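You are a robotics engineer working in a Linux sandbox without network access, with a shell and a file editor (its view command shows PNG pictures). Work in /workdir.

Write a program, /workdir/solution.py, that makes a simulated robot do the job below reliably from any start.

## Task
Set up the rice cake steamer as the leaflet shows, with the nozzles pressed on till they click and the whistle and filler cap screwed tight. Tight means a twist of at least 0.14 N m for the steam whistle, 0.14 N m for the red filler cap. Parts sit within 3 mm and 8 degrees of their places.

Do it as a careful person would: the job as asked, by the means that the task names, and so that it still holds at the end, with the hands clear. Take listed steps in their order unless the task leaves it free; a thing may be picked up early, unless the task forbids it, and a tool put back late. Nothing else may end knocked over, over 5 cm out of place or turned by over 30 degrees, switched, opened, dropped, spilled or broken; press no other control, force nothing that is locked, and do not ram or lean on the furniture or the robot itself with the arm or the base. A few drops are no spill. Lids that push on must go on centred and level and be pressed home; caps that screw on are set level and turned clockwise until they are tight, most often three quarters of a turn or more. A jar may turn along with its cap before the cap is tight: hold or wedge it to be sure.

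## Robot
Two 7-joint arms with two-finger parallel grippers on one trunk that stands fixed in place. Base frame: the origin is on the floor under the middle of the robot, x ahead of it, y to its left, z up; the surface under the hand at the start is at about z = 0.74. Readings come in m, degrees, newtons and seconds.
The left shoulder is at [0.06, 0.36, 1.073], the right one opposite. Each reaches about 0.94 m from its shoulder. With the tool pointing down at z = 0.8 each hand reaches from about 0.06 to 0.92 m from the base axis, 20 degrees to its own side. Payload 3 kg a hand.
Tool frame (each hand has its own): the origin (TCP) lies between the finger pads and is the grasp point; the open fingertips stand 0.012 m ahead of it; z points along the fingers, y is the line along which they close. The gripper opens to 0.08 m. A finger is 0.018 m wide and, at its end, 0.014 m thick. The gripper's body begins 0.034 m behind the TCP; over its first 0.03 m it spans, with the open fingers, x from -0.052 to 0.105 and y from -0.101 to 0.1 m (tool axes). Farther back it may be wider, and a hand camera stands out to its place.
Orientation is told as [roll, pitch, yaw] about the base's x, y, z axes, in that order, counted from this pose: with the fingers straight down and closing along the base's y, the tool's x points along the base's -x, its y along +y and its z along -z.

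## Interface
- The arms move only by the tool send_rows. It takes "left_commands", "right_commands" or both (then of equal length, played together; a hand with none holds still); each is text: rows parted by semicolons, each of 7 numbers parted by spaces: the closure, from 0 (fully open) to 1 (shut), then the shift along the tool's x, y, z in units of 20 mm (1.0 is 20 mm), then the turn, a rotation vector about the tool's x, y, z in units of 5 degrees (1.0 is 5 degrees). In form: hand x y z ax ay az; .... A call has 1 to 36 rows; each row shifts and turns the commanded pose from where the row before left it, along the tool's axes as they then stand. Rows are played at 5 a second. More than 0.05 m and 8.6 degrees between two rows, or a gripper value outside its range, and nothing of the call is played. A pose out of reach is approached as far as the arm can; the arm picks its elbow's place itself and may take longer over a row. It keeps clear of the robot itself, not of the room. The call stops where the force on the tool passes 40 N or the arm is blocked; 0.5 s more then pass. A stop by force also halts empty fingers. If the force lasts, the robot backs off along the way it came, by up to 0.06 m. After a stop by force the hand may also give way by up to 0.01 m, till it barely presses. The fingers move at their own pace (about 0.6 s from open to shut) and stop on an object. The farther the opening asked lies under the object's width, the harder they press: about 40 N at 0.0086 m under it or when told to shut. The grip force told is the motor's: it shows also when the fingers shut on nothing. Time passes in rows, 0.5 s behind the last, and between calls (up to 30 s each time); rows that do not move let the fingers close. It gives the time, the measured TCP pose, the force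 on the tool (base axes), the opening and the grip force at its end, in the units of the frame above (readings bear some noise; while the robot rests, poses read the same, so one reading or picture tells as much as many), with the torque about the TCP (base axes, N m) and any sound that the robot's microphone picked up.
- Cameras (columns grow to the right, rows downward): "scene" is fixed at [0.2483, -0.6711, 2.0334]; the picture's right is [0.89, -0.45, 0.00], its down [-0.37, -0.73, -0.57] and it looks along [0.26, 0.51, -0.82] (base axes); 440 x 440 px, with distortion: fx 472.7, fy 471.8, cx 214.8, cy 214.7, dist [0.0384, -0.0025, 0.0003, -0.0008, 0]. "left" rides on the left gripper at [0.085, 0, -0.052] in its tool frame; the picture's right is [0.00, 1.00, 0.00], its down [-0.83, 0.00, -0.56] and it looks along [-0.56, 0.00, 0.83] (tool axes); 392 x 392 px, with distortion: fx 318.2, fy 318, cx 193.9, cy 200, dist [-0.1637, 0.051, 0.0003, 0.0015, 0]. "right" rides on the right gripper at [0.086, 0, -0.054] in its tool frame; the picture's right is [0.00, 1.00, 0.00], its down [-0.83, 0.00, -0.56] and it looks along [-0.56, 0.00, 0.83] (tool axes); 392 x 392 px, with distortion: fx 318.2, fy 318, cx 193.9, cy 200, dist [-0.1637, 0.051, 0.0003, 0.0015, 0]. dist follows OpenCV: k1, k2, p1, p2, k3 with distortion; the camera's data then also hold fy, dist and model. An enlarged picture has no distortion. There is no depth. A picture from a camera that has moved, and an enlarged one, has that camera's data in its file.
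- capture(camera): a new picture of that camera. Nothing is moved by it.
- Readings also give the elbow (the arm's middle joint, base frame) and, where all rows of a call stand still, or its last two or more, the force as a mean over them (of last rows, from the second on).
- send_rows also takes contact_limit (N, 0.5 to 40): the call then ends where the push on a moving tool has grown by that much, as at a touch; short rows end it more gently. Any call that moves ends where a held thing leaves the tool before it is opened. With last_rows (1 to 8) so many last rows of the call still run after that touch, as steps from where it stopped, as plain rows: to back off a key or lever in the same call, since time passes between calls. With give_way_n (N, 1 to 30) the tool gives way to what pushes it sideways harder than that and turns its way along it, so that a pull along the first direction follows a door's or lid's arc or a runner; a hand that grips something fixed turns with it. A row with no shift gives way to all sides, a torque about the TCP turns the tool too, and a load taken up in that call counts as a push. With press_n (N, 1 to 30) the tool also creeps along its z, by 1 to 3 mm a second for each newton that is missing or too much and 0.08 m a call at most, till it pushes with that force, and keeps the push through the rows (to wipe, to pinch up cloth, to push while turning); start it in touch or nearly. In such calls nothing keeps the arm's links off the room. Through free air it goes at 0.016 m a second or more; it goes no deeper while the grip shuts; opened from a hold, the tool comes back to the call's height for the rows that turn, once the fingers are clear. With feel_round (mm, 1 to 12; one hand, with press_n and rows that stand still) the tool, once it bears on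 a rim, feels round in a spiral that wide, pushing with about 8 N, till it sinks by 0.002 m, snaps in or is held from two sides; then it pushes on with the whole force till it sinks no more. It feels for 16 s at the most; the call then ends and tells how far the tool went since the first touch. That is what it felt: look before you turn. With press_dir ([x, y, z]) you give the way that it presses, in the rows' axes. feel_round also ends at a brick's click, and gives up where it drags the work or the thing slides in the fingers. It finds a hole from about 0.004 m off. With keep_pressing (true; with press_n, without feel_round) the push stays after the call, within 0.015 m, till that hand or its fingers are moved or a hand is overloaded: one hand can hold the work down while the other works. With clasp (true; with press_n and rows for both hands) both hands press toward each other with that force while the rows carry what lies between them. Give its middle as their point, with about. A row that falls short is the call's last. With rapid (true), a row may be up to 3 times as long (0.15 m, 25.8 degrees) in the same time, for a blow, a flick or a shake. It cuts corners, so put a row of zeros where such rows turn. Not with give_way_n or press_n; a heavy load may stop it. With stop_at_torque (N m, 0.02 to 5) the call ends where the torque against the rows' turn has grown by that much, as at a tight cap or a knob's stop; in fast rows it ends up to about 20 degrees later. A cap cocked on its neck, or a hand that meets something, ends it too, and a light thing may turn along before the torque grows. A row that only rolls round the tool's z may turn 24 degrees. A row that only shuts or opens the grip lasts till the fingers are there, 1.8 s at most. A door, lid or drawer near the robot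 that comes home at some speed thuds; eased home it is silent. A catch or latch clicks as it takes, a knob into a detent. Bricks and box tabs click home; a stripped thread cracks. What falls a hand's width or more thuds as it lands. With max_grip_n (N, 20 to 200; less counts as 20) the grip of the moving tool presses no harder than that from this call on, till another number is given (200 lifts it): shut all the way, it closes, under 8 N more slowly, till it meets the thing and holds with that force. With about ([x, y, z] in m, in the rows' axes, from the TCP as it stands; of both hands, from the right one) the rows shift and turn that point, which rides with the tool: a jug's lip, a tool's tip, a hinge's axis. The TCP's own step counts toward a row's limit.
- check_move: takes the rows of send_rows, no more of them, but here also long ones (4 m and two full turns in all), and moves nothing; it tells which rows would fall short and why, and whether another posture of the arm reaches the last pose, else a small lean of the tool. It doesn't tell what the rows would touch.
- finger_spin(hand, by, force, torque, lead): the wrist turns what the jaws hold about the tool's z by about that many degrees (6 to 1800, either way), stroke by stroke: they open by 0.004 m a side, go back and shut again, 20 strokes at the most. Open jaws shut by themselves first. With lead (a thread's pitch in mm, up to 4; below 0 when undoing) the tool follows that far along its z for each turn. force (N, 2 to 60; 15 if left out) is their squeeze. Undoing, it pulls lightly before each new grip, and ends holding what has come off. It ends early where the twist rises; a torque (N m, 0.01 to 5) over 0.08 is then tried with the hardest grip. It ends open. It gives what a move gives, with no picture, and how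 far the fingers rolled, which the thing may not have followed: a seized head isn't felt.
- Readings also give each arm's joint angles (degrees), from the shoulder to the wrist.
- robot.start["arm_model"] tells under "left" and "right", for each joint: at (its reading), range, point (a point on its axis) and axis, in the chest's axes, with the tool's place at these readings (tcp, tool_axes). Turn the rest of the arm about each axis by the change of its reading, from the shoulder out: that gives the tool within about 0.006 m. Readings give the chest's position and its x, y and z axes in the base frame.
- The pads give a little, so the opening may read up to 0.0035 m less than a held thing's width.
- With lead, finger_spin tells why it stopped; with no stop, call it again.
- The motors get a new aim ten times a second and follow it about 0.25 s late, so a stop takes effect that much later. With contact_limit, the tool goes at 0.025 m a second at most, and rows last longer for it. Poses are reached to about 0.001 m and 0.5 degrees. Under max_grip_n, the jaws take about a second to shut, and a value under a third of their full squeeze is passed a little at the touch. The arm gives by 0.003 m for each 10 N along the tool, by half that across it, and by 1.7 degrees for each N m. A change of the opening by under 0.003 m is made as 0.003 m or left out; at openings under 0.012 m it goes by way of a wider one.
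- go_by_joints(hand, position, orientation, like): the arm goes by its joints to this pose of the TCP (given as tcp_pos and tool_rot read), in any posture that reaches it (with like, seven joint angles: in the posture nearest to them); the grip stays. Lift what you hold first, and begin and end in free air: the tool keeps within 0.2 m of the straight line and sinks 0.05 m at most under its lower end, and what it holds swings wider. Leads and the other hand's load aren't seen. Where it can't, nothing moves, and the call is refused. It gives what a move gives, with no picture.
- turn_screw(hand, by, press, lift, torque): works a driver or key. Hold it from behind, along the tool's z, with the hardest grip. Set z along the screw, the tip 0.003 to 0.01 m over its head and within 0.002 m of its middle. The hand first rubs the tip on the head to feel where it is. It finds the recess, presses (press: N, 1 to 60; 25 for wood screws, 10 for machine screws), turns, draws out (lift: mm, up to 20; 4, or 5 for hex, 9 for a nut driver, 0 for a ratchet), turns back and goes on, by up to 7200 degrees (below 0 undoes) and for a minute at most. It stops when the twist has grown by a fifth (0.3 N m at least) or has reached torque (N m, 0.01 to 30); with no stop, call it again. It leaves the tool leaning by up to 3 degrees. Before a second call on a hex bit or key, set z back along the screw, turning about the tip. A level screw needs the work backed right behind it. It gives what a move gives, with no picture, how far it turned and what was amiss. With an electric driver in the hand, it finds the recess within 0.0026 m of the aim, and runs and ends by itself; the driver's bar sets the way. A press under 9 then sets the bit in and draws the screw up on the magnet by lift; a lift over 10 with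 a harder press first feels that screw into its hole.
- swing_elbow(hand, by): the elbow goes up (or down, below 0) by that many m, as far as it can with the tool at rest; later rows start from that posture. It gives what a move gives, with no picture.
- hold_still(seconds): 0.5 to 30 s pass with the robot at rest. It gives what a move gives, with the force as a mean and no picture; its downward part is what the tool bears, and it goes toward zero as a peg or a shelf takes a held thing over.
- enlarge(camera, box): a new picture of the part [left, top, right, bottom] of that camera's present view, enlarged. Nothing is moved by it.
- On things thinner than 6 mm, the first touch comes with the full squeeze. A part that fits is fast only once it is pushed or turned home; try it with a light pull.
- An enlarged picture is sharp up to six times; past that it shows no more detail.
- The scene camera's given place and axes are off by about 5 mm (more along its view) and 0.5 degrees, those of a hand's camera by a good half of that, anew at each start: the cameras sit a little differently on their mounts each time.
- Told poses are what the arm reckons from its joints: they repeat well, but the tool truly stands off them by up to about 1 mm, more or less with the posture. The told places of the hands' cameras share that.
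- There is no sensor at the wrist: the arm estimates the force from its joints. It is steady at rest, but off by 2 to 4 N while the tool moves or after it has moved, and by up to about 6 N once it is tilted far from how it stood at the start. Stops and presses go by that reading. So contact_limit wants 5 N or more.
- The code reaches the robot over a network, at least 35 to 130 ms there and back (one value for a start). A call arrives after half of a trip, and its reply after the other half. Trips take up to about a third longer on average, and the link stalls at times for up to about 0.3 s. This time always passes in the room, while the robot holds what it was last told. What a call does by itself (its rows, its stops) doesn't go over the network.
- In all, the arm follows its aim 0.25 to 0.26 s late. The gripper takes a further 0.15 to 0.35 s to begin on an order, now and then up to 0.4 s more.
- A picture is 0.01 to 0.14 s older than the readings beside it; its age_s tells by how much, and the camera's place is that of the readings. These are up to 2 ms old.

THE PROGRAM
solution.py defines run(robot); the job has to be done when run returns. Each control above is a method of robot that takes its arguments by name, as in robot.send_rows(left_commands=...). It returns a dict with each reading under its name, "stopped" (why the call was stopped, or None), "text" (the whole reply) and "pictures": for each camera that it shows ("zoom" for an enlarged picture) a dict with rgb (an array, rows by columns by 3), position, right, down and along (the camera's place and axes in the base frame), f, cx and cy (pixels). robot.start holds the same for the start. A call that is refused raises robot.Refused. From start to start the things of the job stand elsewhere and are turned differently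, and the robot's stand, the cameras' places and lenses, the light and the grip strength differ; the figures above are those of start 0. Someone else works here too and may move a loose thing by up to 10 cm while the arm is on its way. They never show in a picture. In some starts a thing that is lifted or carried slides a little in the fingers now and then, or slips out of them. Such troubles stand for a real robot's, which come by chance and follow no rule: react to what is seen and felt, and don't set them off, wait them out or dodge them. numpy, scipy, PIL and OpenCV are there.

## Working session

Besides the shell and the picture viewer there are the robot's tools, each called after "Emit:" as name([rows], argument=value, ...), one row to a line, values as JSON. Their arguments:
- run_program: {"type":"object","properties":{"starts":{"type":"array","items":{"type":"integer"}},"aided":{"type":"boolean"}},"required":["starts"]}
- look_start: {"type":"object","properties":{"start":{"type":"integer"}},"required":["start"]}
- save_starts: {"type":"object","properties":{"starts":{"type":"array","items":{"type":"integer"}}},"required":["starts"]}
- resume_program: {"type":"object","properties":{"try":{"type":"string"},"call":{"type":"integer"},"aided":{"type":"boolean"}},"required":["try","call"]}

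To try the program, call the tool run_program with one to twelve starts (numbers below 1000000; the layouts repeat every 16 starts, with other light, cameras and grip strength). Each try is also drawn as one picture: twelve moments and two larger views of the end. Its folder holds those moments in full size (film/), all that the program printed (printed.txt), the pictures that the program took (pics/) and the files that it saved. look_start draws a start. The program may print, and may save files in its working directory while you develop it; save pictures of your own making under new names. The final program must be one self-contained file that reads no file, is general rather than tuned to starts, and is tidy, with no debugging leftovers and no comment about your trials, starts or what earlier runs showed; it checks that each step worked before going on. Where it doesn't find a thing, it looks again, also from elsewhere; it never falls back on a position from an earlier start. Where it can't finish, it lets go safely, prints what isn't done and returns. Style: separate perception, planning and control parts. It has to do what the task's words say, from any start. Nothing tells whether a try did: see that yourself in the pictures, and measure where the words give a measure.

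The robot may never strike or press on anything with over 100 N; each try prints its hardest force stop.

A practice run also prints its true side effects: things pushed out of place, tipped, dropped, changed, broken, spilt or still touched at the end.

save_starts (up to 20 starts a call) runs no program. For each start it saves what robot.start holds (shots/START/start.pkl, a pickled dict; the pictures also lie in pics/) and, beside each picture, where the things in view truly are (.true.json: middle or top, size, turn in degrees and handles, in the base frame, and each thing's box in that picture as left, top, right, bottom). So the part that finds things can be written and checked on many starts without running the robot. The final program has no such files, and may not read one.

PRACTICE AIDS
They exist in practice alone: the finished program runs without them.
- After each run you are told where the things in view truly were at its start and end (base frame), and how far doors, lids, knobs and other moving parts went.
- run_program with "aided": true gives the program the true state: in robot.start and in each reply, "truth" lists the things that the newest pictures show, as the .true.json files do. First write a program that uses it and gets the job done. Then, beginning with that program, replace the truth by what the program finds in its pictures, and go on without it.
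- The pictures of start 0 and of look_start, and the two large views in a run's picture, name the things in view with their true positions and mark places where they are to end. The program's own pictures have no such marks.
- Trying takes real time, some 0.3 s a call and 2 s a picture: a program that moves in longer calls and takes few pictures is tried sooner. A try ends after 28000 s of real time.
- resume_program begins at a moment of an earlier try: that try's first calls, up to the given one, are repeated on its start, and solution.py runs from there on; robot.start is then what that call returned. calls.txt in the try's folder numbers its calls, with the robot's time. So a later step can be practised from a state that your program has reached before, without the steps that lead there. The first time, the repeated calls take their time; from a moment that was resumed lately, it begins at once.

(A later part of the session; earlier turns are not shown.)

```bash
cd /workdir && cat src/20_view.py src/25_locate.py
```

```text
# ======================================================================================================
# Perception
# ======================================================================================================

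class View:
    """An undistorted picture, the pose of its camera, and the bodies that ride in front of that camera."""

    def __init__(self, picture, camera, blockers=()):
        self.rgb = np.ascontiguousarray(picture['rgb'], np.uint8)
        self.focal = picture['f']
        self.centre = np.array([picture['cx'], picture['cy']]) - 0.5
        self.size = np.array(self.rgb.shape[1::-1])
        self.camera = camera
        self.eye = camera[:3, 3]
        self.blockers = list(blockers)
        smooth = cv2.GaussianBlur(self.rgb.astype(np.float32) / 255, (0, 0), 0.8)
        self.lab = cv2.cvtColor(smooth, cv2.COLOR_RGB2Lab)
        self.masks = {}

    def has(self, tint):
        """Which pixels are of the tint."""
        if not self.masks:
            red, green, blue = cv2.split(cv2.GaussianBlur(self.rgb.astype(np.float32) / 255, (0, 0), 1.2) + 0.03)
            tints = cv2.merge([np.log(green / red), np.log(green / blue), np.minimum(np.maximum(red, green) - 0.03, 1)])
            self.masks = {each: cv2.inRange(tints, *np.array(each, float)) > 0 for each in TINTS}
        return self.masks[tint]

    def project(self, points):
        local = (points - self.eye) @ self.camera[:3, :3]
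        return self.centre + self.focal * local[..., :2] / np.maximum(local[..., 2:], 0.005)

    def ray(self, pixels):
        pixels = np.asarray(pixels, float)
        local = np.concatenate([(pixels - self.centre) / self.focal, np.ones_like(pixels[..., :1])], -1)
        return unit(local @ self.camera[:3, :3].T)

    def at_height(self, pixels, z):
        rays = self.ray(pixels)
        return self.eye + rays * (z - self.eye[2]) / np.minimum(rays[..., 2:], -1e-3)

    def inside(self, pixels, border=0):
        return np.all((pixels >= border) & (pixels <= self.size - 1 - border), -1)

    def pixel_size(self, points):
        return np.maximum((points - self.eye) @ self.camera[:3, 2], 0.02) / self.focal

    def shows(self, points, others=(), border=4):
        """Which of the points lie in the picture with none of the (shape, pose) bodies before them."""
        shown = self.inside(self.project(points), border)
        for shape, pose in [*self.blockers, *others]:
            back = inverse(pose)
            shown[shown] = ~shape.hides(transform(back, points[shown]), transform(back, self.eye), 0.8 * MM)
        return shown

    def outline(self, shape, pose, corner=0, size=None):
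        """The pixels that the body covers, in the whole picture or in a square window of it."""
        mask = np.zeros((size, size) if size else self.rgb.shape[:2], np.uint8)
        for hull in shape.hulls:
            pixels = np.clip(self.project(transform(pose, hull)) - corner, -3000, 3000)
            cv2.fillConvexPoly(mask, cv2.convexHull(np.int32(pixels * 8)), 1, shift=3)
        return mask


def sample(image, pixels):
    """The image's values at an array (rows, columns, 2) of pixel places."""
    return cv2.remap(image, pixels.astype(np.float32), None, cv2.INTER_LINEAR, borderMode=cv2.BORDER_REPLICATE)


def dottedness(shape, pose, view, shifts=np.zeros((1, 3))):
    """How clearly the body's ring of holes shows after each of the shifts, from 0 to 1; a half if it faces away."""
    if unit(view.eye - pose[:3, 3]) @ pose[:3, 2] < 0.35:
        return np.full(len(shifts), 0.5)
    z, radius, count = shape.dots
    rings = transform(pose, circle(0, 0, z * MM, radius * MM, 4 * count)) + shifts[:, None]
    power = np.abs(np.fft.rfft(sample(view.lab, view.project(rings))[..., 0])) ** 2
    return np.minimum(1.2 * power[:, count - 1:count + 2].sum(1) / (power[:, 2:].sum(1) + 1000), 1)


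class Trace:
    """The edges of a body that one view should show, and the search for them in that view."""
    LEAST_CONTRAST = 1.2

    def __init__(self, shape, pose, view, others):
        self.shape, self.view = shape, view
        self.pixel = float(view.pixel_size(transform(pose, shape.middle)))
        spacing = max(3 * self.pixel, MM, shape.radius / 70)
        points, directions = shape.edges(transform(inverse(pose), view.eye), spacing)
        shown = view.shows(transform(pose, points), others)
        self.points, self.directions = points[shown], directions[shown]

    def pixels(self, pose):
        return self.view.project(transform(pose, self.points))

    def normals(self, pose):
        ahead = self.view.project(transform(pose, self.points + 0.1 * MM * self.directions))
        return unit(ahead - self.pixels(pose))[:, ::-1] * (-1, 1)

    def contrast(self, pose, width):
        """The colour's rate of change across each edge point, at offsets of up to width pixels."""
        normals = self.normals(pose)
        offsets = np.arange(-np.ceil(width) - 1, np.ceil(width) + 1.1, 0.5)
        places = self.pixels(pose)[:, None] + offsets[:, None] * normals[:, None]
        along = (normals[:, ::-1] * (-1, 1))[:, None]
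        colours = sum(sample(self.view.lab, places + k * along) for k in (-1.2, 0, 1.2)) / 3
        return offsets[1:-1], length(colours[:, 2:] - colours[:, :-2])

    def shift_scores(self, pose, shifts, blur):
        """How well the edges match the picture after each of the shifts."""
        normals, pixels = self.normals(pose), self.pixels(pose)
        moved = self.view.project(transform(pose, self.points) + shifts[:, None])
        across = np.einsum('sij,ij->si', moved - pixels, normals)
        offsets, contrast = self.contrast(pose, np.abs(across).max() + 1)
        spread = max(2 * blur / self.pixel, 1.0)
        peaks = np.where(local_peaks(contrast), np.tanh((contrast / 4) ** 2) + contrast / 20, 0).astype(np.float32)
        score = cv2.dilate(peaks, np.ones((1, 2 * int(spread / 2) + 1), np.uint8))
        score = cv2.GaussianBlur(score, (2 * int(2 * spread) + 1, 1), spread / 2)
        index = np.clip(np.rint((across - offsets[0]) * 2).astype(int), 0, len(offsets) - 1)
        scores = score[np.arange(len(pixels)), index].sum(1)
        return scores * (1 + dottedness(self.shape, pose, self.view, shifts)) if self.shape.dots else scores

    def matches(self, pose, slack):
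        """For each edge point the offset (pixels) of the likeliest edge near it, and that edge's contrast."""
        width = max(slack / self.pixel, 1.5)
        offsets, contrast = self.contrast(pose, width + 0.5)
        liking = np.where(local_peaks(contrast) & (contrast > self.LEAST_CONTRAST), contrast, 0)
        best = (liking * np.exp(-(offsets / width) ** 2)).argmax(1).clip(1, len(offsets) - 2)
        rows = np.arange(len(best))
        before, peak, after = (contrast[rows, best + k] for k in (-1, 0, 1))
        fine = np.clip(0.25 * (after - before) / np.maximum(2 * peak - before - after, 1e-6), -0.25, 0.25)
        return offsets[best] + fine, liking[rows, best]


def local_peaks(values):
    peaks = np.zeros(values.shape, bool)
    peaks[:, 1:-1] = (values[:, 1:-1] >= values[:, :-2]) & (values[:, 1:-1] > values[:, 2:])
    return peaks


@dataclass
class Fit:
    pose: np.ndarray
    support: float = 0.0    # the share of the expected edge points that the pictures show
    count: int = 0          # the number of expected edge points


def freedom(shifts=(0, 0, 0), turns=(0, 0, 0), axes=np.eye(3)):
    """How far a pose may be off along (mm) and about (degrees) the axes: one column for each way."""
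    both = np.kron(np.eye(2), axes) * np.r_[np.multiply(shifts, MM), np.radians(turns)]
    return both[:, length(both.T) > 0]


def fit_edges(shape, guess, views, ways, search=0.0, others=(), slack=1.5 * MM):
    """Moves the body from the guess, within the ways that it is free in, until its edges lie on the pictures'.

    With search, it first tries all shifts up to that size along the first two ways.
    """
    def traced(pose):
        return [t for t in (Trace(shape, pose, view, others) for view in views) if len(t.points) > 3]

    def posed(amounts):
        return nudged(guess @ shift(*shape.middle), ways @ amounts) @ shift(*-shape.middle)

    amounts = np.zeros(ways.shape[1])
    traces = traced(guess)
    if search and traces:
        steps = np.linspace(-search, search, 2 * int(np.clip(search / (0.5 * MM), 3, 15)) + 1)
        grid = np.array(list(itertools.product(steps, steps))) / length(ways.T[:2])
        scores = sum(t.shift_scores(guess, grid @ ways[:3, :2].T, steps[1] - steps[0]) for t in traces)
        amounts[:2] = grid[scores.argmax()]
        traces = traced(posed(amounts))
    if not traces:
        return Fit(guess)
    for width in slack * np.array([1, 1, 0.7, 0.5, 0.35, 0.3]):
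        pose = posed(amounts)
        tried = [posed(amounts + 1e-3 * step) for step in np.eye(len(amounts))]
        normal, pull = np.eye(len(amounts)), -amounts
        for trace in traces:
            offsets, contrast = trace.matches(pose, width)
            pixels, normals = trace.pixels(pose), trace.normals(pose)
            slopes = np.array([np.einsum('ij,ij->i', trace.pixels(p) - pixels, normals) for p in tried]).T * 1e3
            tolerance = max(0.5 * width / trace.pixel, 0.7)
            noise = max(0.3 * MM / trace.pixel, 1.0)
            weights = np.tanh((contrast / 4) ** 2) / (1 + (offsets / tolerance) ** 2) / noise ** 2
            normal = normal + slopes.T @ (weights[:, None] * slopes)
            pull = pull + slopes.T @ (weights * offsets)
        amounts = amounts + np.linalg.solve(normal, pull)
    pose, hits = posed(amounts), []
    for trace in traces:
        offsets, contrast = trace.matches(pose, 0.5 * MM)
        hits.extend((contrast > 0) & (np.abs(offsets) < max(0.45 * MM / trace.pixel, 1.0)))
    return Fit(pose, float(np.mean(hits)), len(hits))
def stitched(tiles):
    """One picture out of enlarged tiles of the same view."""
    focal = tiles[0]['f']
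    scales = [focal / tile['f'] for tile in tiles]
    centres = [np.array([tile['cx'], tile['cy']]) * scale for tile, scale in zip(tiles, scales)]
    centre = np.max(centres, 0)
    ends = [centre - c + np.multiply(t['rgb'].shape[1::-1], s) for t, s, c in zip(tiles, scales, centres)]
    width, height = np.max(ends, 0).astype(int)
    rgb = np.zeros((height, width, 3), np.uint8)
    for i, (tile, scale, own) in enumerate(zip(tiles, scales, centres)):
        placing = np.c_[scale * np.eye(2), centre - own + (scale - 1) / 2]
        cv2.warpAffine(np.ascontiguousarray(tile['rgb'], np.uint8), placing, (width, height), rgb,
                       borderMode=cv2.BORDER_TRANSPARENT if i else cv2.BORDER_REPLICATE)
    return {'rgb': rgb, 'f': focal, 'cx': centre[0], 'cy': centre[1]}


def camera_mount(pictures, opening):
    """The hand camera's true pose in the tool's frame, from where it sees the finger pads."""
    pads, views = pad_edges(opening), [View(picture, NOMINAL_MOUNT) for picture in pictures]
    toward = unit(-NOMINAL_MOUNT[:3, 3])
    axes = np.c_[Y, np.cross(toward, Y), toward]
    rough = max((fit_edges(pads, shift(*toward * depth * MM), views, freedom((4, 4, 2), (0.3,) * 3, axes), 11 * MM)
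                 for depth in range(-11, 12, 2)), key=lambda fit: fit.support * fit.count)
    fit = fit_edges(pads, rough.pose, views, freedom((4, 4, 4), (1, 1, 1), axes), slack=0.7 * MM)
    return inverse(fit.pose) @ NOMINAL_MOUNT if fit.support > 0.6 else None


def locate(thing, views, others, search=8 * MM):
    """Where a resting thing is, given that it is near its last known pose."""
    return fit_edges(*thing.body, views, freedom((5, 5, 1), (0.3, 0.3, 4)), search, others)


def locate_held(thing, view, tool, others):
    """Where a held thing is. It may have slid or swung between the pads, which one view shows less sharply."""
    axes = tool[:3, [0, 2, 1]]
    steady = fit_edges(*thing.body, [view], freedom((0.5, 0.2, 0.5), (0.5, 0.5, 0.5), axes), others=others, slack=MM)
    swung = [tool @ turn(Y, angle) @ inverse(tool) @ thing.pose for angle in (0, -8, 8, -18, 18)]
    slid = max((fit_edges(thing.kind.shape, pose, [view], freedom((3, 3, 1), (1, 3, 5), axes), 8 * MM, others)
                for pose in swung), key=lambda fit: fit.support)
    return slid if slid.support > steady.support + 0.06 else steady
```

```bash
cd /workdir && cat src/30_find.py
```

```text
def bodies(things, *left_out):
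    return [thing.body for thing in things if thing not in left_out]


def overlaps(part, things):
    """Whether the part's core lies inside one of the things, so that it can't be true."""
    core = part.kind.shape.middle + 0.4 * (part.kind.shape.corners - part.kind.shape.middle)
    return any(shape.distance(transform(inverse(pose) @ part.pose, core)).min() < 0 for shape, pose in bodies(things))


def find_table(views):
    """The outline of the green table top."""
    points = []
    for view in views:
        green = cv2.morphologyEx(np.uint8(view.has(GREEN)), cv2.MORPH_OPEN, disc(4))
        for contour in cv2.findContours(green, cv2.RETR_EXTERNAL, cv2.CHAIN_APPROX_SIMPLE)[0]:
            if cv2.contourArea(contour) > 0.05 * green.size:
                points.extend(view.at_height(contour[:, 0], TABLE_Z)[:, :2])
    return cv2.convexHull(np.float32(points))[:, 0].astype(float) if points else None


def unblocked(view):
    blocked = sum(view.outline(*body) for body in view.blockers)
    return cv2.dilate(blocked, disc(5)) == 0


def big_guesses(kind, views, table, foot):
    """The poses, with the foot at that height, at which a big thing's top best covers a patch of its tint."""
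    cell, (ahead, half_x, half_y, top) = 4 * MM, np.multiply(kind.face, MM)
    corner = table.min(0) - 0.05
    places = corner + cell * np.stack(np.indices(np.int32((np.ptp(table, axis=0) + 0.1) / cell)), -1)
    votes = np.zeros((*places.shape[:2], 2))
    for view in views:
        pixels = view.project(np.dstack([places, np.full(places.shape[:2], foot + top)]))
        layers = np.dstack([view.has(kind.tint), unblocked(view)]).astype(np.uint8)
        tinted, free = np.moveaxis(sample(layers, pixels), 2, 0) * view.inside(pixels)
        votes += np.dstack([tinted * free, free])
    on_table = cv2.fillConvexPoly(np.zeros(places.shape[:2]), np.int32((table - corner) / cell)[:, ::-1].copy(), 1)
    patches = np.float32(on_table * votes[..., 0] / (votes[..., 1] + 0.01))
    offsets = cell * (np.stack(np.indices((121, 121)), -1) - 60)
    best, yaws = np.full(patches.shape, -1.0), np.zeros(patches.shape)
    for yaw in range(0, 180, 2):
        beyond = (np.abs(offsets @ turn(Z, yaw)[:2, :2]) - (half_x, half_y)).max(2)
        inside, around = beyond < 0, (beyond > 0) & (beyond < 14 * MM)
        score = cv2.filter2D(patches, -1, inside / inside.sum() - around / around.sum(), borderType=cv2.BORDER_CONSTANT)
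        yaws[score > best], best = yaw, np.maximum(best, score)
    for _ in range(3):
        peak = np.unravel_index(best.argmax(), best.shape)
        for yaw in yaws[peak], yaws[peak] + 180:
            yield shift(*places[peak], foot) @ turn(Z, yaw) @ shift(-ahead)
        best[length(places - places[peak]) < 0.06] = -1


def find_big(kind, views, table, others, feet=(0,)):
    """A big thing with its foot at one of the heights (mm) over the table, or None."""
    best = Fit(None)
    sway = 3 if kind is LID else 0
    for foot in feet:
        for guess in big_guesses(kind, views, table, TABLE_Z + foot * MM):
            fit = fit_edges(kind.shape, guess, views, freedom((9, 9, 0), (0, 0, 3)), 14 * MM, others, 4 * MM)
            fit = fit_edges(kind.shape, fit.pose, views, freedom((3, 3, 3), (sway, sway, 1)), 0, others, 3 * MM)
            singly = [fit_edges(kind.shape, fit.pose, [view], freedom((2, 2, 1), (0, 0, 0.3)), 0, others, 3 * MM)
                      for view in views]
            fit.support = sum(each.support * each.count for each in singly) / (sum(each.count for each in singly) + 20)
            best = max(best, fit, key=lambda each: each.support)
            if best.support > 0.85:
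                return Thing(kind, best.pose)
    return Thing(kind, best.pose) if best.support > 0.55 else None


@dataclass
class Spot:
    """A patch of a view that has the tint of a part."""
    view: View
    pixel: np.ndarray
    area: float
    tints: list


class PartFinder:
    """Accounts for what the views show on the table, part by part."""

    def __init__(self, views, table, things):
        self.views, self.things = views, []
        self.unexplained = {view: unblocked(view) & self.over_table(view, table) for view in views}
        for thing in things:
            self.add(thing)

    @staticmethod
    def over_table(view, table):
        places = view.at_height(np.stack(np.indices(view.size[::-1])[::-1], -1)[::8, ::8], TABLE_Z)[..., :2]
        inward = unit(np.roll(table, -1, 0) - table)[:, ::-1] * (-1, 1)
        inside = (places @ inward.T - np.sum(table * inward, 1)).min(2) > 15 * MM
        return cv2.resize(np.uint8(inside), tuple(view.size), interpolation=cv2.INTER_NEAREST) > 0

    def add(self, thing):
        self.things.append(thing)
        for view in self.views:
            covered = cv2.dilate(view.outline(*thing.body), disc(min(3 * MM / view.pixel_size(thing.middle), 12))) > 0
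            self.unexplained[view] &= ~covered if thing.kind is LEAFLET else ~(covered & view.has(thing.kind.tint))

    def spots(self, view):
        tints = {kind.tint for kind in PARTS}
        pixel = view.pixel_size(view.at_height(view.size / 2, TABLE_Z))
        odd = np.uint8(self.unexplained[view] & np.any([view.has(tint) for tint in tints], 0))
        depth = cv2.distanceTransform(cv2.morphologyEx(odd, cv2.MORPH_CLOSE, disc(1.6 * MM / pixel)), cv2.DIST_L2, 5)
        labels = cv2.connectedComponents(np.uint8(depth > 2 * MM / pixel))[1]
        for label, box in enumerate(find_objects(labels), 1):
            patch = labels[box] == label
            if depth[box][patch].max() > 3.5 * MM / pixel:
                middle = np.mean(np.nonzero(patch), 1) + (box[0].start, box[1].start)
                present = [tint for tint in tints if view.has(tint)[box][patch].mean() > 0.2]
                yield Spot(view, middle[::-1], patch.sum() * pixel ** 2, present)

    def floors_under(self, spot):
        """The heights of the surfaces on which what shows at the spot may rest."""
        floors = [TABLE_Z]
        for thing in (thing for thing in self.things if thing.kind in (LID, RACK, CAP, NOZZLE)):
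            top = transform(thing.pose, thing.kind.shape.corners)[:, 2].max()
            if thing.kind.face:
                top = thing.pose[2, 3] + thing.kind.face[3] * MM
            points = np.array([spot.view.at_height(spot.pixel, top + rise) - rise * Z for rise in (0.005, 0.04)])
            near = thing.kind.shape.distance(transform(inverse(thing.pose), points)).min() < 15 * MM
            if near and min(abs(top - floor) for floor in floors) > 8 * MM:
                floors.append(top)
        return floors

    def guesses(self, spot, upright):
        """The upright, or else the tipped, parts whose outlines best cover the spot."""
        guesses = [guess for kind in self.wanted() if kind.tint in spot.tints
                   for floor in self.floors_under(spot) for tilt in kind.rests if (tilt == 0) == upright
                   for guess in self.best_bearings(spot, kind, shift(z=floor) @ resting(kind.shape, tilt))]
        guesses.sort(key=lambda guess: -guess[0])
        return [thing for score, thing in guesses[:8] if score > 0.4 * guesses[0][0] > 0]

    def best_bearings(self, spot, kind, rest):
        """The scores and parts for the two turns of the resting part that best cover the spot."""
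        view, height = spot.view, transform(rest, kind.shape.middle)[2]
        centre = view.at_height(spot.pixel, height)
        pixel = view.pixel_size(centre)
        half, play = int(1.3 * kind.shape.radius / pixel), int((0.7 * kind.shape.radius + 8 * MM) / pixel)
        corner = np.int32(spot.pixel) - half
        tinted, free, green = self.windows(view, kind, corner - play, 2 * (half + play))
        evidence, tried = np.float32(tinted * free - 0.4 * green - 0.15), []
        for bearing in range(0, 360, 15) if 1 < tilt_of(rest) < 179 else (0,):
            pose = shift(*centre[:2]) @ turn(Z, bearing) @ rest
            outline = np.float32(view.outline(kind.shape, pose, corner, 2 * half))
            _, score, _, place = cv2.minMaxLoc(cv2.matchTemplate(evidence, outline, cv2.TM_CCORR))
            pose = shift(*view.at_height(spot.pixel + place - play, height) - centre) @ pose
            if kind.shape.dots:
                shifts = 0.8 * MM * np.array(list(itertools.product(range(-8, 9), range(-8, 9), [0])))
                dots = dottedness(kind.shape, pose, view, shifts)
                score *= 0.3 + dots.max()
                pose = shift(*shifts[dots.argmax()]) @ pose if dots.max() > 0.6 else pose
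            tried.append((score, Thing(kind, pose)))
        scores = np.array([score for score, _ in tried])
        peaks = np.flatnonzero(scores >= np.max([np.roll(scores, step) for step in (-2, -1, 1, 2)], 0))
        return [tried[i] for i in peaks[np.argsort(-scores[peaks])][:2]]

    def windows(self, view, kind, corner, size):
        """In a square of the view: the pixels of the part's tint, the unexplained ones, and the table's."""
        return [cv2.warpAffine(mask.view(np.uint8), np.c_[np.eye(2), -corner], (size, size), flags=cv2.INTER_NEAREST)
                for mask in (view.has(kind.tint), self.unexplained[view], view.has(GREEN))]

    def likeness(self, kind, fit, view):
        """How much the view looks like the part at the fitted pose, from 0 to 1."""
        middle = transform(fit.pose, kind.shape.middle)
        pixel = view.pixel_size(middle)
        half = int((1.3 * kind.shape.radius + 5 * MM) / pixel)
        corner = np.int32(view.project(middle)) - half
        tinted, free, green = self.windows(view, kind, corner, 2 * half)
        away = cv2.distanceTransform(1 - view.outline(kind.shape, fit.pose, corner, 2 * half), cv2.DIST_L2, 3)
        inside, around = away == 0, (away > 1.5) & (away < 1.5 + 3 * MM / pixel)
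        coloured = min(((tinted * free)[inside].sum() + 5) / (0.3 * free[inside].sum() + 5), 1)
        filled = (1 - green[inside].mean()) * coloured * fit.count / (fit.count + 5)
        dots = 0.55 + 0.6 * dottedness(kind.shape, fit.pose, view)[0] if kind.shape.dots else 1
        return np.sqrt(fit.support * filled) * (1 - (tinted * free)[around].mean()) * dots

    def confirm(self, guess, first):
        """Fits a part, guessed from one view, to all the views. Gives how sure that is, and the part."""
        kind, others = guess.kind, bodies(self.things)
        fits = {first: fit_edges(*guess.body, [first], freedom((4, 4, 0), (0, 0, 10)), 5 * MM, others, 2 * MM)}
        found = Thing(kind, fits[first].pose)
        if fits[first].count < 15 or self.likeness(kind, fits[first], first) < 0.35:
            return 0, found
        for view in self.views:
            if view is not first and view.shows(found.middle[None], others, 20)[0]:
                fits[view] = fit_edges(*found.body, [view], freedom((4, 4, 0)), 6 * MM, others)
        normal, pull, rays = np.outer(Z, Z) / 4, np.zeros(3), []
        for view, fit in fits.items():
            ray = unit(found.middle - view.eye)
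            rays.append((np.eye(3) - np.outer(ray, ray), fit.pose[:3, 3] - found.pose[:3, 3]))
            normal, pull = normal + rays[-1][0], pull + rays[-1][0] @ rays[-1][1]
        move = np.linalg.solve(normal, pull)
        scatter = np.mean([length(across @ (offset - move)) ** 2 for across, offset in rays]) / (8 * MM) ** 2
        likeness = np.average([self.likeness(kind, fit, view) for view, fit in fits.items()],
                              weights=[fit.count for fit in fits.values()])
        return likeness * np.exp(-scatter), Thing(kind, shift(*move) @ found.pose)

    def sureness(self, guess):
        """Like confirm, for a part that is expected at a place; it starts from the nearest view that shows it."""
        for view in sorted(self.views, key=lambda view: view.pixel_size(guess.middle)):
            if len(Trace(*guess.body, view, bodies(self.things)).points) >= 15:
                return self.confirm(guess, view)
        return 0, guess

    def wanted(self):
        return [kind for kind in PARTS if sum(thing.kind is kind for thing in self.things) < len(kind.seats)]

    def find(self):
        """The parts that show besides the known things."""
        known = len(self.things)
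        for rack in [thing for thing in self.things if thing.kind is RACK and PUSHER in self.wanted()]:
            holes = [self.sureness(Thing(PUSHER, rack.pose @ shift(x * MM, 0, 4 * MM))) for x in RACK_HOLES]
            sureness, pusher = max(holes, key=lambda each: each[0])
            if sureness > 0.7:
                self.add(pusher)
        while self.wanted() and self.explain_spots():
            pass
        return self.things[known:]

    def explain_spots(self):
        """Adds the parts that the spots surely are, and then the likeliest others. Tells whether there were any."""
        before, doubtful = len(self.things), []
        spots = [spot for view in self.views for spot in self.spots(view)]
        for spot in sorted(spots, key=lambda spot: (not spot.view.inside(spot.pixel, 40), -spot.area)):
            ray = spot.view.ray(spot.pixel)
            if any(length(np.cross(ray, thing.middle - spot.view.eye)) < 0.8 * thing.kind.shape.radius
                   for thing in self.things[before:]):
                continue
            for guess in (guess for upright in (True, False) for guess in self.guesses(spot, upright)):
                sureness, part = self.confirm(guess, spot.view)
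                if sureness > 0.8:
                    self.add(part)
                    break
                doubtful.append((sureness + 0.04 * (tilt_of(part.pose) < 1), part))
        sure = len(self.things)
        for sureness, part in sorted(doubtful, key=lambda each: -each[0]):
            alone = all(length(part.middle - other.middle) > 0.05 for other in self.things[sure:])
            if sureness > 0.5 and alone and part.kind in self.wanted() and not overlaps(part, self.things):
                self.add(part)
        return len(self.things) > before
```

```bash
cd /workdir && cat src/40_reach.py src/42_plan.py src/50_arm.py
```

```text
# ======================================================================================================
# Planning
# ======================================================================================================

class Chain:
    """The kinematics of one arm."""
    EASY_POSTURE = np.array([0, 20, 0, 115, 0, 45, 0.0])

    def __init__(self, start, side):
        model = start['arm_model'][side]
        chest, tool = shift(*start['chest position']), shift(*model['tcp'])
        chest[:3, :3], tool[:3, :3] = np.transpose(start['chest axes']), np.transpose(model['tool_axes'])
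        self.tool = chest @ tool
        self.points = transform(chest, model['point'])
        self.axes = unit(np.array(model['axis']) @ chest[:3, :3].T)
        self.zero = np.array(model['at'])
        self.low, self.high = np.transpose(model['range'])
        self.shoulder = self.points[0]
        self.sense = -np.sign(self.axes[0, 2])

    def forward(self, angles):
        """For rows of joint angles: the tool's poses, and the joints' places and axes."""
        frames = np.tile(np.eye(4), (len(angles), 1, 1))
        step, points, axes = frames.copy(), [], []
        for point, axis, angle in zip(self.points, self.axes, np.radians(angles - self.zero).T):
            points.append(frames[:, :3, :3] @ point + frames[:, :3, 3])
            axes.append(frames[:, :3, :3] @ axis)
            step[:, :3, :3] = Rotation.from_rotvec(angle[:, None] * axis).as_matrix()
            step[:, :3, 3] = point - step[:, :3, :3] @ point
            frames = frames @ step
        return frames @ self.tool, np.stack(points, 1), np.stack(axes, 1)

    def lean_and_yaw(self, pose):
        """The tool's lean from straight down (a rotation vector), and its yaw within the wrist's travel."""
        lean = unit(np.cross(-Z, pose[:3, 2])) * np.radians(angle_between(-Z, pose[:3, 2]))
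        yaw = heading(-Rotation.from_rotvec(-lean).apply(pose[:3, 0]))
        middle = heading(pose[:3, 3] - self.shoulder) + self.sense * (self.low[6] + self.high[6]) / 2
        return lean, middle + wrap(yaw - middle)

    def postures(self, poses):
        """For each pose: the joint angles that reach it with the elbow up (nan if none do), and the joints' places."""
        easy = np.tile(self.EASY_POSTURE, (len(poses), 1))
        for row, pose in zip(easy, poses):
            bearing = heading(pose[:3, 3] - self.shoulder)
            row[[0, 6]] = self.sense * np.array([-bearing, self.lean_and_yaw(pose)[1] - bearing])
        angles = easy.copy()
        for _ in range(18):
            tools, points, axes = self.forward(angles)
            spin = Rotation.from_matrix(poses[:, :3, :3] @ tools[:, :3, :3].transpose(0, 2, 1)).as_rotvec()
            error = np.c_[poses[:, :3, 3] - tools[:, :3, 3], 0.3 * spin]
            slopes = np.concatenate([np.cross(axes, tools[:, None, :3, 3] - points), 0.3 * axes], 2)
            normal = slopes.transpose(0, 2, 1) @ slopes + (1e-4 + 0.02 * length(error))[:, None, None] * np.eye(6)
            step = np.degrees(slopes @ np.linalg.solve(normal, error[..., None]))[..., 0]
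            angles += step / np.maximum(1, np.abs(step).max(1, keepdims=True) / 25)
        angles[length(error) > 0.5 * MM] = np.nan
        return angles, points

    def between(self, start, end, step=0.045, turn_step=8.0):
        """Poses along a straight line, turning the way round that the wrist can follow."""
        (lean0, yaw0), (lean1, yaw1) = self.lean_and_yaw(start), self.lean_and_yaw(end)
        turned = abs(yaw1 - yaw0) + np.degrees(length(lean1 - lean0))
        count = 1 + int(max(length(end[:3, 3] - start[:3, 3]) / step, turned / turn_step))
        return [nudged(turn(Z, yaw0 + s * (yaw1 - yaw0)) @ FINGERS_DOWN,
                       np.r_[start[:3, 3] + s * (end[:3, 3] - start[:3, 3]), lean0 + s * (lean1 - lean0)])
                for s in np.arange(1, count + 1) / count]


class Relief:
    """The heights of all that stands on the table. What lies over them can be reached from straight above."""
    CORNER, CELLS = np.array([-0.1, -1.0]), (1400, 2100)
    MARGINS = (1, 2, 4, 7, 12)      # mm of room to the side, as the cells are 1 mm wide

    def __init__(self, table, things):
        heights = np.full(self.CELLS, 1000, np.int16)
        cv2.fillConvexPoly(heights, self.polygon(table), 0)
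        cv2.polylines(heights, [self.polygon(table)], True, 0, 260)
        heights[:int((table[:, 0].min() - self.CORNER[0]) / MM)] = 0
        hulls = [transform(thing.pose, hull) for thing in things for hull in thing.kind.shape.hulls]
        for hull in sorted(hulls, key=lambda hull: hull[:, 2].max()):
            cv2.fillConvexPoly(heights, self.polygon(hull), round((hull[:, 2].max() - TABLE_Z) / MM))
        self.table = table
        self.layers = [cv2.dilate(heights, disc(margin)) for margin in self.MARGINS]

    def polygon(self, points):
        return cv2.convexHull(np.int32(np.rint((points[:, :2] - self.CORNER) / MM))[:, ::-1].copy())

    def height_over(self, points, layer=-1):
        cells = np.clip(np.rint((points[..., :2] - self.CORNER) / MM).astype(int), 0, np.subtract(self.CELLS, 1))
        return points[..., 2] - TABLE_Z - MM * self.layers[layer][cells[..., 0], cells[..., 1]]

    def room(self, points):
        """How many mm the points could go to any side without meeting something."""
        for layer in reversed(range(len(self.MARGINS))):
            points = points[self.height_over(points, layer) < 0]
            if not len(points):
                return self.MARGINS[layer]
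        return 0

    def free_spots(self, chains, count=5):
        """The roomiest places on the table that both arms reach with ease."""
        room = cv2.distanceTransform(np.uint8(self.layers[0][::10, ::10] == 0), cv2.DIST_L2, 5) * 10 * MM
        places = self.CORNER + np.stack(np.indices(room.shape), -1) * 10 * MM
        worth = np.minimum(room, 0.13) + 0.1 * places[..., 0]
        for chain in chains:
            worth[np.abs(length(places - chain.shoulder[:2]) - 0.53) > 0.2] = 0
        worth[(places[..., 0] < self.table[:, 0].min() + 0.1) | (room < 0.04)] = 0
        spots = []
        while len(spots) < count and worth.max() > 0:
            spots.append(places.reshape(-1, 2)[worth.argmax()])
            worth[length(places - spots[-1]) < 0.08] = 0
        return spots


@functools.lru_cache(maxsize=32)
def hand_points(opening):
    return np.vstack([Shape(boxes=finger_boxes(opening)).surface(3 * MM), GRIPPER_BODY.surface(9 * MM)])


def pose_costs(chain, relief, poses, opening):
    """How awkward it is for the arm to bring the hand down to each of the poses; inf where it can't."""
    ball = 0.06 * unit(np.array([p for p in itertools.product((-1, 0, 1), repeat=3) if any(p)], float))
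    costs = np.full(len(poses), np.inf)
    for i, (pose, angles, joints) in enumerate(zip(poses, *chain.postures(np.array(poses)))):
        elbow, wrist = joints[3], joints[4]
        spare = min(np.min(angles - chain.low), np.min(chain.high - angles), angles[3] - 25)
        if not spare > 12 or wrist[0] < 0.18:
            continue
        forearm = np.vstack([wrist + share * (elbow - wrist) + ball for share in (0, 0.2, 0.4)])
        room = relief.room(np.vstack([transform(pose, hand_points(opening)), forearm]))
        if room:
            costs[i] = 12 / room + 25 / spare + angle_between(pose[:3, 2], -Z) / 12
    return costs


def route(chain, relief, start, end, points, step=0.045):
    """Tool poses up from the start, across and down to the end, with the tool's points clear of all below."""
    def raised(pose, z):
        return shift(z=max(z - pose[2, 3], 0)) @ pose

    across = [start, *chain.between(start, end, 0.015, 6)]
    height = max(pose[2, 3] - relief.height_over(transform(pose, points)).min() for pose in across) + 0.025
    stops = [start, raised(start, height), raised(end, height), end]
    return [pose for a, b in zip(stops, stops[1:]) if not np.allclose(a, b) for pose in chain.between(a, b, step)]
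@dataclass
class Grasp:
    tool: np.ndarray
    hold: np.ndarray    # the thing's pose in the tool's frame
    width: float        # of the thing between the shut pads
    opening: float      # of the fingers on their way down
    risk: float = 0.0


@dataclass
class Transfer:
    side: str
    grasp: Grasp
    goals: list         # the thing's poses that would do, for the choice once the true hold is known
    cost: float


PLAY = 9 * MM       # how much wider than a thing the fingers open
SPINS = range(0, 360, 15)
LEANS = (0, -8, 8, -16, 16, -26, 26, -38, 38, 46, 54)


def tool_at(point, closing, lean, floor):
    """The tool with its pads round the point, or as near as the floor lets the fingertips."""
    up = unit(Z - closing * closing[2])
    tool = shift(*point)
    tool[:3, :3] = np.c_[np.cross(closing, up), closing, up]
    tool = tool @ FINGERS_DOWN @ turn(Y, lean) @ shift(z=-PAD_MIDDLE)
    tips = transform(tool, [(x, 0, 12.3 * MM) for x in (-9 * MM, 9 * MM)])
    return shift(z=max(floor + 2.5 * MM - tips[:, 2].min(), 0)) @ tool


def grasps(thing, leans=LEANS):
    """The ways to take the thing. The fingers close along a level line and lean about that line.

    That line crosses the thing's axis. Of a lying rod it may do so aslant, as the shutting pads swing the rod
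    square; and a short lying thing can be taken by its two ends.
    """
    kind, pose = thing.kind, thing.pose
    level = np.cross(Z, pose[:3, 2])
    first = heading(level @ pose[:3, :3]) - 90
    spins = SPINS if length(level) < 0.1 or kind is LID else (first, first + 180)
    lying, long = abs(tilt_of(pose) - 90) < 12, np.ptp(kind.shape.corners[:, 2])
    floor = transform(pose, kind.shape.corners)[:, 2].min()
    for (height, width), lean, spin in itertools.product(np.multiply(kind.grips, MM), leans, spins):
        spun = pose @ shift(*np.multiply(kind.grip_axis, MM)) @ turn(Z, spin)
        point = transform(spun, height * Z)
        tool = tool_at(point, spun[:3, 1], lean, floor)
        hold = inverse(tool) @ (pose if kind is LID else spun)
        if not hand_clears(kind, tuple(np.round(hold, 4).flat), width):
            continue
        yield Grasp(tool, hold, width, width + PLAY, risk=abs(hold[0, 1]) if kind is LID else 0)
        for slant in (-50, -35, -20, 20, 35, 50) if lying and long > 3 * width else ():
            aslant = tool_at(point, turn(Z, slant)[:3, :3] @ spun[:3, 1], lean, floor)
            across = transform(inverse(aslant) @ pose, kind.shape.surface(3 * MM))
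            reach = np.abs(across[np.abs(across @ np.cross(aslant[2, :3], Y)) < 16 * MM, 1]).max()
            if 2 * reach + PLAY < FULL_OPENING:
                yield Grasp(aslant, hold, width, np.ceil((2 * reach + PLAY) / 0.004) * 0.004, risk=2 + abs(slant) / 15)
        if lying and long + PLAY < FULL_OPENING:
            tool = tool_at(thing.middle, np.cross(spun[:3, 1], Z), lean, floor)
            yield Grasp(tool, inverse(tool) @ spun, long, long + PLAY + 2 * MM, risk=3)


@functools.lru_cache(maxsize=256)
def hand_clears(kind, hold, width):
    """Whether the hand touches the thing that it holds with nothing but its pads."""
    points = transform(inverse(np.reshape(hold, (4, 4))), hand_points(width + 2 * MM))
    near = length(points - kind.shape.middle) < kind.shape.radius + 5 * MM
    return np.all(kind.shape.distance(points[near]) > 0.5 * MM)


def best_put(chain, relief, hold, goals, width):
    """The cost and the thing's pose of the easiest of the goals."""
    costs = pose_costs(chain, relief, [goal @ inverse(hold) for goal in goals], width + PLAY)
    return costs.min(), goals[costs.argmin()]


def plan_transfer(chains, relief, options, goals):
    """The easiest way to take a thing by one of the grasps and bring it to one of the goals, or None."""
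    best = Transfer('', None, goals, np.inf)
    for (side, chain), opening in itertools.product(chains.items(), sorted({grasp.opening for grasp in options})):
        alike = [grasp for grasp in options if grasp.opening == opening]
        costs = pose_costs(chain, relief, [grasp.tool for grasp in alike], opening) + [grasp.risk for grasp in alike]
        holds = []
        for i in np.argsort(costs):
            if costs[i] + 1 >= best.cost:
                break
            if not any(np.allclose(alike[i].hold, hold, atol=0.002) for hold in holds):
                holds.append(alike[i].hold)
                cost = costs[i] + best_put(chain, relief, alike[i].hold, goals, alike[i].width)[0]
                if cost < best.cost:
                    best = Transfer(side, alike[i], goals, cost)
    return best if best.grasp else None


def seat_goals(kind, seat):
    return [seat @ turn(Z, spin) for spin in ((0, 180) if kind is LID else SPINS)]


def plan_mounting(chains, relief, thing, seat):
    """A transfer straight to the seat. What is screwed on must stand upright and be held along its axis."""
    if thing.kind.fixing == 'screw' and tilt_of(thing.pose) > 10:
        return None
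    options = list(grasps(thing, (0,) if thing.kind.fixing == 'screw' else LEANS))
    return plan_transfer(chains, relief, options, seat_goals(thing.kind, seat))


def can_be_righted(chains, relief, kind, goals):
    """Those of the poses in which a lying thing can be taken with the lean that it needs to be stood up."""
    grasp = min(grasps(Thing(kind, goals[0]), (46,)), key=lambda each: each.risk + each.hold[2, 2], default=None)
    if not grasp:
        return goals
    tools = [goal @ inverse(goals[0]) @ grasp.tool for goal in goals]
    costs = np.min([pose_costs(chain, relief, tools, grasp.opening) for chain in chains.values()], 0)
    return [goal for goal, cost in zip(goals, costs) if cost <= costs.min() + 1]


def plan_staging(chains, relief, thing):
    """A transfer to a free place on the table, where the thing then stands as nearly upright as can be.

    A thing that is set down a little aslant rights itself when it is let go.
    """
    kind, options, spots = thing.kind, list(grasps(thing)), relief.free_spots(chains.values())

    def goals(tilt):
        rest = resting(kind.shape, tilt)
        poses = [shift(*spot, TABLE_Z) @ turn(Z, bearing) @ rest for spot in spots for bearing in SPINS[::2]]
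        return can_be_righted(chains, relief, kind, poses) if abs(tilt) > 15 else poses

    stages = [(0, -10, 10) if tilt_of(thing.pose) > 45 else (0,)] + [(-rest, rest) for rest in kind.rests[1:]]
    for tilts in stages if spots else ():
        transfers = [plan_transfer(chains, relief, options, goals(tilt)) for tilt in tilts]
        if any(transfers):
            return min(filter(None, transfers), key=lambda each: each.cost + tilt_of(each.goals[0]) / 8)
    return None


def post(x, y, lean):
    return shift(x, y, TABLE_Z + 0.43) @ turn(Y, lean) @ FINGERS_DOWN


# Tool poses from which the hands' cameras see the whole table between them, and where an idle hand waits.
LOOKOUTS = {'left': [post(0.48, 0.24, 30), post(0.67, 0.22, 15), post(0.68, 0.54, 15), post(0.48, 0.55, 30)],
            'right': [post(0.48, -0.08, 30), post(0.65, -0.10, 15), post(0.68, -0.40, 15), post(0.48, -0.40, 30)]}
PARKED = {'left': post(0.36, 0.50, 10), 'right': post(0.36, -0.40, 10)}
# ======================================================================================================
# Control
# ======================================================================================================

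class Trouble(Exception):
    """A step has not worked out as it was planned."""


class Arm:
    """One arm with its gripper and its camera."""

    def __init__(self, robot, side):
        self.robot, self.side = robot, side
        self.chain = Chain(robot.start, side)
        self.mount = NOMINAL_MOUNT
        self.read(robot.start)
        self.aim = self.pose            # the commanded pose, from which the next row starts
        self.opening = FULL_OPENING     # the commanded opening

    def read(self, reply):
        self.pose = shift(*reply[f'{self.side}_tcp_pos'])
        self.pose[:3, :3] = Rotation.from_euler('xyz', reply[f'{self.side}_tool_rot'], degrees=True).as_matrix()
        self.pose = self.pose @ FINGERS_DOWN
        self.width = reply[f'{self.side}_gripper_width']
        self.force = np.array(reply[f'{self.side}_wrist_force'])
        self.moment = np.array(reply[f'{self.side}_moment'])
        self.stopped, self.text = reply['stopped'], reply['text']

    def follow(self, poses, **options):
        """Plays one row for each pose. Tells whether the tool got to the last one."""
        for first in range(0, len(poses), 36):
            rows = []
            for pose in poses[first:first + 36]:
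                step = difference(inverse(self.aim) @ pose, np.eye(4))
                rows.append([1 - self.opening / FULL_OPENING, *step[:3] / 0.02, *np.degrees(step[3:]) / 5])
                self.aim = pose
            text = '; '.join(' '.join(f'{value:.5f}' for value in row) for row in rows)
            self.read(self.robot.send_rows(**{f'{self.side}_commands': text}, **options))
            error = difference(self.pose, self.aim)
            if self.stopped or 'press_n' in options or length(error[:3]) > 5 * MM or length(error[3:]) > 0.04:
                self.aim = self.pose
                return False
            self.aim = nudged(self.aim, error * np.clip(1 - 0.5 * MM / (length(error[:3]) + 1e-9), 0.25, 1))
        return True

    def travel(self, poses):
        """Goes through free air."""
        if poses and not self.follow([*poses, poses[-1]]):
            raise Trouble(f'the {self.side} arm did not get where it was sent ({self.stopped or "out of reach"})')

    def go(self, pose, step=0.03):
        self.travel(self.chain.between(self.aim, pose, step))

    def feel(self, pose, limit=8, step=5 * MM):
        """Goes slowly and stops at a touch. Tells whether the tool got to the pose."""
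        return self.follow([*self.chain.between(self.aim, pose, step, 3), pose], contact_limit=limit)

    def press(self, force, seconds=1.0, **options):
        """Pushes straight down."""
        down = [float(value) for value in -self.aim[2, :3]]
        self.follow([self.aim] * round(5 * seconds), press_n=force, press_dir=down, **options)

    def set_jaws(self, opening, **options):
        self.opening = min(opening, FULL_OPENING)
        aim = self.aim
        self.follow([aim, aim], **options)
        self.aim = aim

    def spin(self, degrees, **options):
        self.read(self.robot.finger_spin(hand=self.side, by=degrees, **options))
        self.aim, self.opening = self.pose, min(self.width, FULL_OPENING)

    def picture(self, box):
        box = [float(value) for value in np.clip(box, 0, PICTURE_SIZE)]
        return self.robot.enlarge(camera=self.side, box=box)['pictures']['zoom']

    def view(self, picture):
        return View(picture, self.pose @ self.mount, [(Shape(boxes=finger_boxes(self.width)), self.pose)])

    def look_around(self):
        """The camera's whole view, at twice its plain sharpness."""
        halves = ((0, PICTURE_SIZE / 2 + 4), (PICTURE_SIZE / 2 - 4, PICTURE_SIZE))
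        return self.view(stitched([self.picture((left, top, right, bottom))
                                   for left, right in halves for top, bottom in halves]))

    def look_at(self, *bodies, margin=12 * MM):
        """An enlarged view of the (shape, pose) bodies."""
        lens = self.robot.start['pictures'][self.side]
        back = inverse(self.pose @ self.mount)
        local = np.vstack([transform(back @ pose, shape.corners) for shape, pose in bodies])
        depths = np.maximum(local[:, 2:], 0.03)
        slopes = np.clip(np.vstack([local[:, :2] - margin, local[:, :2] + margin]) / np.tile(depths, (2, 1)), -0.7, 0.7)
        pixels = (lens['cx'], lens['cy']) + lens['f'] * slopes * (1 + lens['dist'][0] * slopes ** 2)
        half = np.clip(np.ptp(pixels, axis=0).max() / 2, PICTURE_SIZE / 12, PICTURE_SIZE / 2)
        middle = np.clip((pixels.min(0) + pixels.max(0)) / 2, half, PICTURE_SIZE - half)
        return self.view(self.picture([*middle - half, *middle + half]))

    def calibrate(self):
        """Measures how the camera sits on the hand. Tells whether that worked."""
        self.set_jaws(FULL_OPENING)
        mount = camera_mount([self.picture(box) for box in PAD_BOXES], self.width)
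        if mount is not None:
            self.mount = mount
        return mount is not None
```

```bash
cd /workdir && cat dev/off.py dev/rec.py tplan.py tfind.py both.sh mont.py; ls runs
```

```text
"""Offline helpers: load the sources into one namespace, load recorded pictures, draw fits."""
import glob, pickle, sys, time, json
sys.path.insert(0,'/workdir')
from mont import mont
import types
_m=types.ModuleType('sol'); sys.modules['sol']=_m
for _f in sorted(glob.glob('/workdir/src/*.py')): exec(compile(open(_f).read(),_f,'exec'),_m.__dict__)
globals().update({k:v for k,v in _m.__dict__.items() if not k.startswith('__')}); sol=_m
np.set_printoptions(precision=3,suppress=True,linewidth=170)
NOM=np.eye(4); NOM[:3,3]=[.0862,0,-.0543]; _a=np.radians(34.23); NOM[:3,:3]=np.array([[0,1,0],[-np.cos(_a),0,-np.sin(_a)],[-np.sin(_a),0,np.cos(_a)]]).T
def load(pattern):
    out=[]
    for f in sorted(glob.glob(pattern)):
        z=pickle.load(open(f,'rb')); z['file']=f
        if 'tcp' in z and 'tool' not in z:
            T=np.eye(4); T[:3,3],T[:3,:3]=z['tcp']; z['tool']=T
        out.append(z)
    return out
def draw(view,items,scale=2,others=(),gamma=1,text=''):
    im=cv2.resize(np.uint8(255*(view.rgb[:,:,::-1]/255.)**gamma),None,fx=scale,fy=scale,interpolation=cv2.INTER_CUBIC)
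    for shape,pose in items:
        t=Trace(shape,pose,view,others)
        if len(t.points)<4: continue
        o,c=t.matches(pose,.0005)
        for p,ok in zip(t.pixels(pose),(c>0)&(abs(o)<max(.00045/t.pixel,1))):
            cv2.circle(im,tuple(int(v) for v in np.rint(((p+.5)*scale-.5)*8)),8,(255,255,0) if ok else (255,0,255),-1,cv2.LINE_AA,3)
    if text: cv2.putText(im,text,(3,14),0,.45,(255,255,255),1,cv2.LINE_AA)
    return im
def view_of(d):
    if isinstance(d,str): d=pickle.load(open(d,'rb'))
    return View(dict(d,rgb=cv2.imdecode(d['png'],1)[:,:,::-1]),d['camera'],[(Shape(boxes=b),p) for b,p in d['blockers']])
def survey_views(s): return [view_of(f) for f in sorted(glob.glob(f'/workdir/data/{s}/v_*.pkl'))]
import pickle, time
def keep(name,view,**extra):
    d=dict(png=cv2.imencode('.png',view.rgb[:,:,::-1])[1],f=view.focal,cx=view.centre[0]+.5,cy=view.centre[1]+.5,camera=view.camera,blockers=[(s.boxes/MM,p) for s,p in view.blockers[:1]],**extra)
    pickle.dump(d,open(name+'.pkl','wb'))
def run(robot):
    arms={s:Arm(robot,s) for s in('left','right')}; truth=list(robot.start.get('truth',[]))
    for s,a in arms.items(): a.go(PARKED[s],.045)
    for s,a in arms.items():
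        for i,p in enumerate(LOOKOUTS[s]):
            a.go(p,.045)
            if i==0: a.calibrate()
            keep('v_%s%d'%(s,i),a.look_around()); truth+=robot.capture(camera=s).get('truth',[])
            pics=[a.picture(b) for b in PAD_BOXES]; pickle.dump((pics,a.width),open('f_%s%d.pkl'%(s,i),'wb'))
        a.go(PARKED[s],.045)
    pickle.dump(truth,open('truth.pkl','wb')); pickle.dump({k:v for k,v in robot.start.items() if k!='pictures'},open('start.pkl','wb'))
import sys; sys.path.insert(0,'dev')
from off import *
from truth import truth
KN={'nozzle':NOZZLE,'pusher':PUSHER,'boiler':BOILER,'lid':LID,'whistle':WHISTLE,'mould':MOULD,'strainer':STRAINER,'cap':CAP}
def things_of(T):
    out=[]
    for t in T:
        k=KN.get(t['name'].split()[-1])
        if not k: continue
        out.append(Thing(k,shift(*t['centre'][:2],.744 if k is PUSHER else .74)@turn(Z,t['yaw'])@resting(k.shape,t['tilt'])))
        if k is PUSHER: out.append(Thing(RACK,shift(t['centre'][0],t['centre'][1]+.1,.74)@turn(Z,-90)))
    return out
if __name__=='__main__':
  for s in map(int,sys.argv[1:]):
    st=pickle.load(open(f'data/{s}/start.pkl','rb')); chains={h:Chain(st,h) for h in('left','right')}
    KK={k.name:k for k in (*BIG_THINGS,*PARTS)}; table,things=pickle.load(open(f'data/{s}/found.pkl','rb')); things=[Thing(KK[n],p) for n,p in things]
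    for t in things:
        low=transform(t.pose,t.kind.shape.corners)[:,2].min()-.74
        if low<.003: t.pose[2,3]-=low
    b=[t for t in things if t.kind is BOILER][0]; lid=[t for t in things if t.kind is LID][0]; t0=time.process_time(); out=[]
    for k in (LID,*PARTS):
        for seat,t in zip(k.seats,[t for t in things if t.kind is k]):
            seat=(b if k is LID else lid).pose@shift(*np.multiply(seat,MM))
            for n in range(3):
                r=Relief(table,[o for o in things if o is not t]); p=plan_mounting(chains,r,t,seat); done=bool(p); p=p or plan_staging(chains,r,t)
                if not p: out.append(k.name[:4]+' NONE'); break
                c,g=best_put(chains[p.side],r,p.grasp.hold,p.goals,p.grasp.width)
                (done and p.cost-c<4 and (c<4 or k is STRAINER)) or out.append('r%.0f %s%s %s l%.0f %.1f+%.1f'%(p.grasp.risk,k.name[:4],'' if done else '>stage t%.0f'%tilt_of(g),p.side[0],180-tilt_of(p.grasp.tool),p.cost-c,c)); t.pose=g if done or tilt_of(g)>15 else shift(*g[:2,3],.74)
                if done: break
            t.pose=seat
    print(s,'%.1fs'%(time.process_time()-t0),' | '.join(out))
from t9 import *
log=[]
_c=PartFinder.confirm
def confirm2(self,guess,v):
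    r=_c(self,guess,v); log.append((guess.kind,tilt_of(guess.pose),r[0],r[1].pose)); return r
PartFinder.confirm=confirm2
def do(s,show=False):
    T=uniq(pickle.load(open(f'data/{s}/truth.pkl','rb'))); t0=time.process_time(); V=survey_views(s); table=find_table(V); th=[]; log.clear(); out=[]
    for k in (LEAFLET,LID,BOILER,RACK):
        t=find_big(k,V,table,bodies(th)); out.append('%s %.2f'%(k.name[:3],locate(t,V,bodies(th),0).support) if t else k.name+' NONE')
        if t: th.append(t)
    t1=time.process_time(); th+=PartFinder(V,table,th).find(); t2=time.process_time(); worst=0
    pickle.dump((table,[(t.kind.name,t.pose) for t in th]),open(f'data/{s}/found.pkl','wb'))
    for t in things_of(T):
        if t.kind is RACK: continue
        c=[o for o in th if o.kind is t.kind]; o=min(c,key=lambda o:length(o.middle-t.middle),default=None)
        d=length((o.middle-t.middle)[:2])/MM if o else 999; a=angle_between(o.pose[:3,2],t.pose[:3,2]) if o else 0
        if t.kind is LID and o: a=angle_between(o.pose[:3,0],t.pose[:3,0])
        if tilt_of(t.pose)>5 and o: a=abs(tilt_of(o.pose)-tilt_of(t.pose))
        if d>4 or a>4: out.append('BAD %s d%.0f a%.0f'%(t.kind.name,d,a))
    m=[]
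    for o in th[4:]:
        mine=[l[2] for l in log if l[3] is o.pose][0]; riv=max([l[2] for l in log if length(transform(l[3],l[0].shape.middle)-o.middle)<.02 and (l[0] is not o.kind or angle_between(l[3][:3,2],o.pose[:3,2])>20)],default=0); m.append((mine-riv,mine,riv,o.kind.name))
    print(s,len(th),'%.1f+%.1fs'%(t1-t0,t2-t1),len(log),*out,'| margin %.2f %.2f %.2f %s'%min(m),'| low %.2f %s'%min((a[1],a[3]) for a in m))
    if show: mont([draw(v,bodies(th),1) for v in V],'tmp/a.png',4,.5)
if __name__=='__main__':
    for s in map(int,sys.argv[1:]): do(s,len(sys.argv)==2)
export OMP_NUM_THREADS=1 OPENBLAS_NUM_THREADS=1
python3 $1 16 17 18 19 20 21 22 23 > tmp/o1 2>&1 &
python3 $1 24 25 26 27 28 29 30 31 > tmp/o2 2>&1; wait; cat tmp/o1 tmp/o2
import sys, cv2, numpy as np
def mont(files, out, cols=3, scale=1.0):
    ims=[cv2.imread(f) if isinstance(f,str) else f for f in files]
    h=max(i.shape[0] for i in ims); w=max(i.shape[1] for i in ims)
    rows=(len(ims)+cols-1)//cols
    M=np.zeros((rows*h,cols*w,3),np.uint8)
    for k,i in enumerate(ims):
        i=i.copy()
        if isinstance(files[k],str):
            cv2.putText(i,'/'.join(files[k].split('/')[-3:]).replace('/pics',''),(2,12),0,0.4,(255,0,255),1)
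        M[(k//cols)*h:(k//cols)*h+i.shape[0],(k%cols)*w:(k%cols)*w+i.shape[1]]=i
    if scale!=1: M=cv2.resize(M,None,fx=scale,fy=scale,interpolation=cv2.INTER_CUBIC if scale>1 else cv2.INTER_AREA)
    cv2.imwrite(out,M)
if __name__=='__main__':
    mont(sys.argv[4:],sys.argv[1],int(sys.argv[2]),float(sys.argv[3]))
002_start0
003_start12
003_start6
004_start0
005_start0
006_start4
007_start0
007_start4
007_start6
007_start9
008_start16
008_start17
008_start18
008_start19
008_start20
008_start21
008_start22
008_start23
009_start24
009_start25
009_start26
009_start27
009_start28
009_start29
009_start30
009_start31
```

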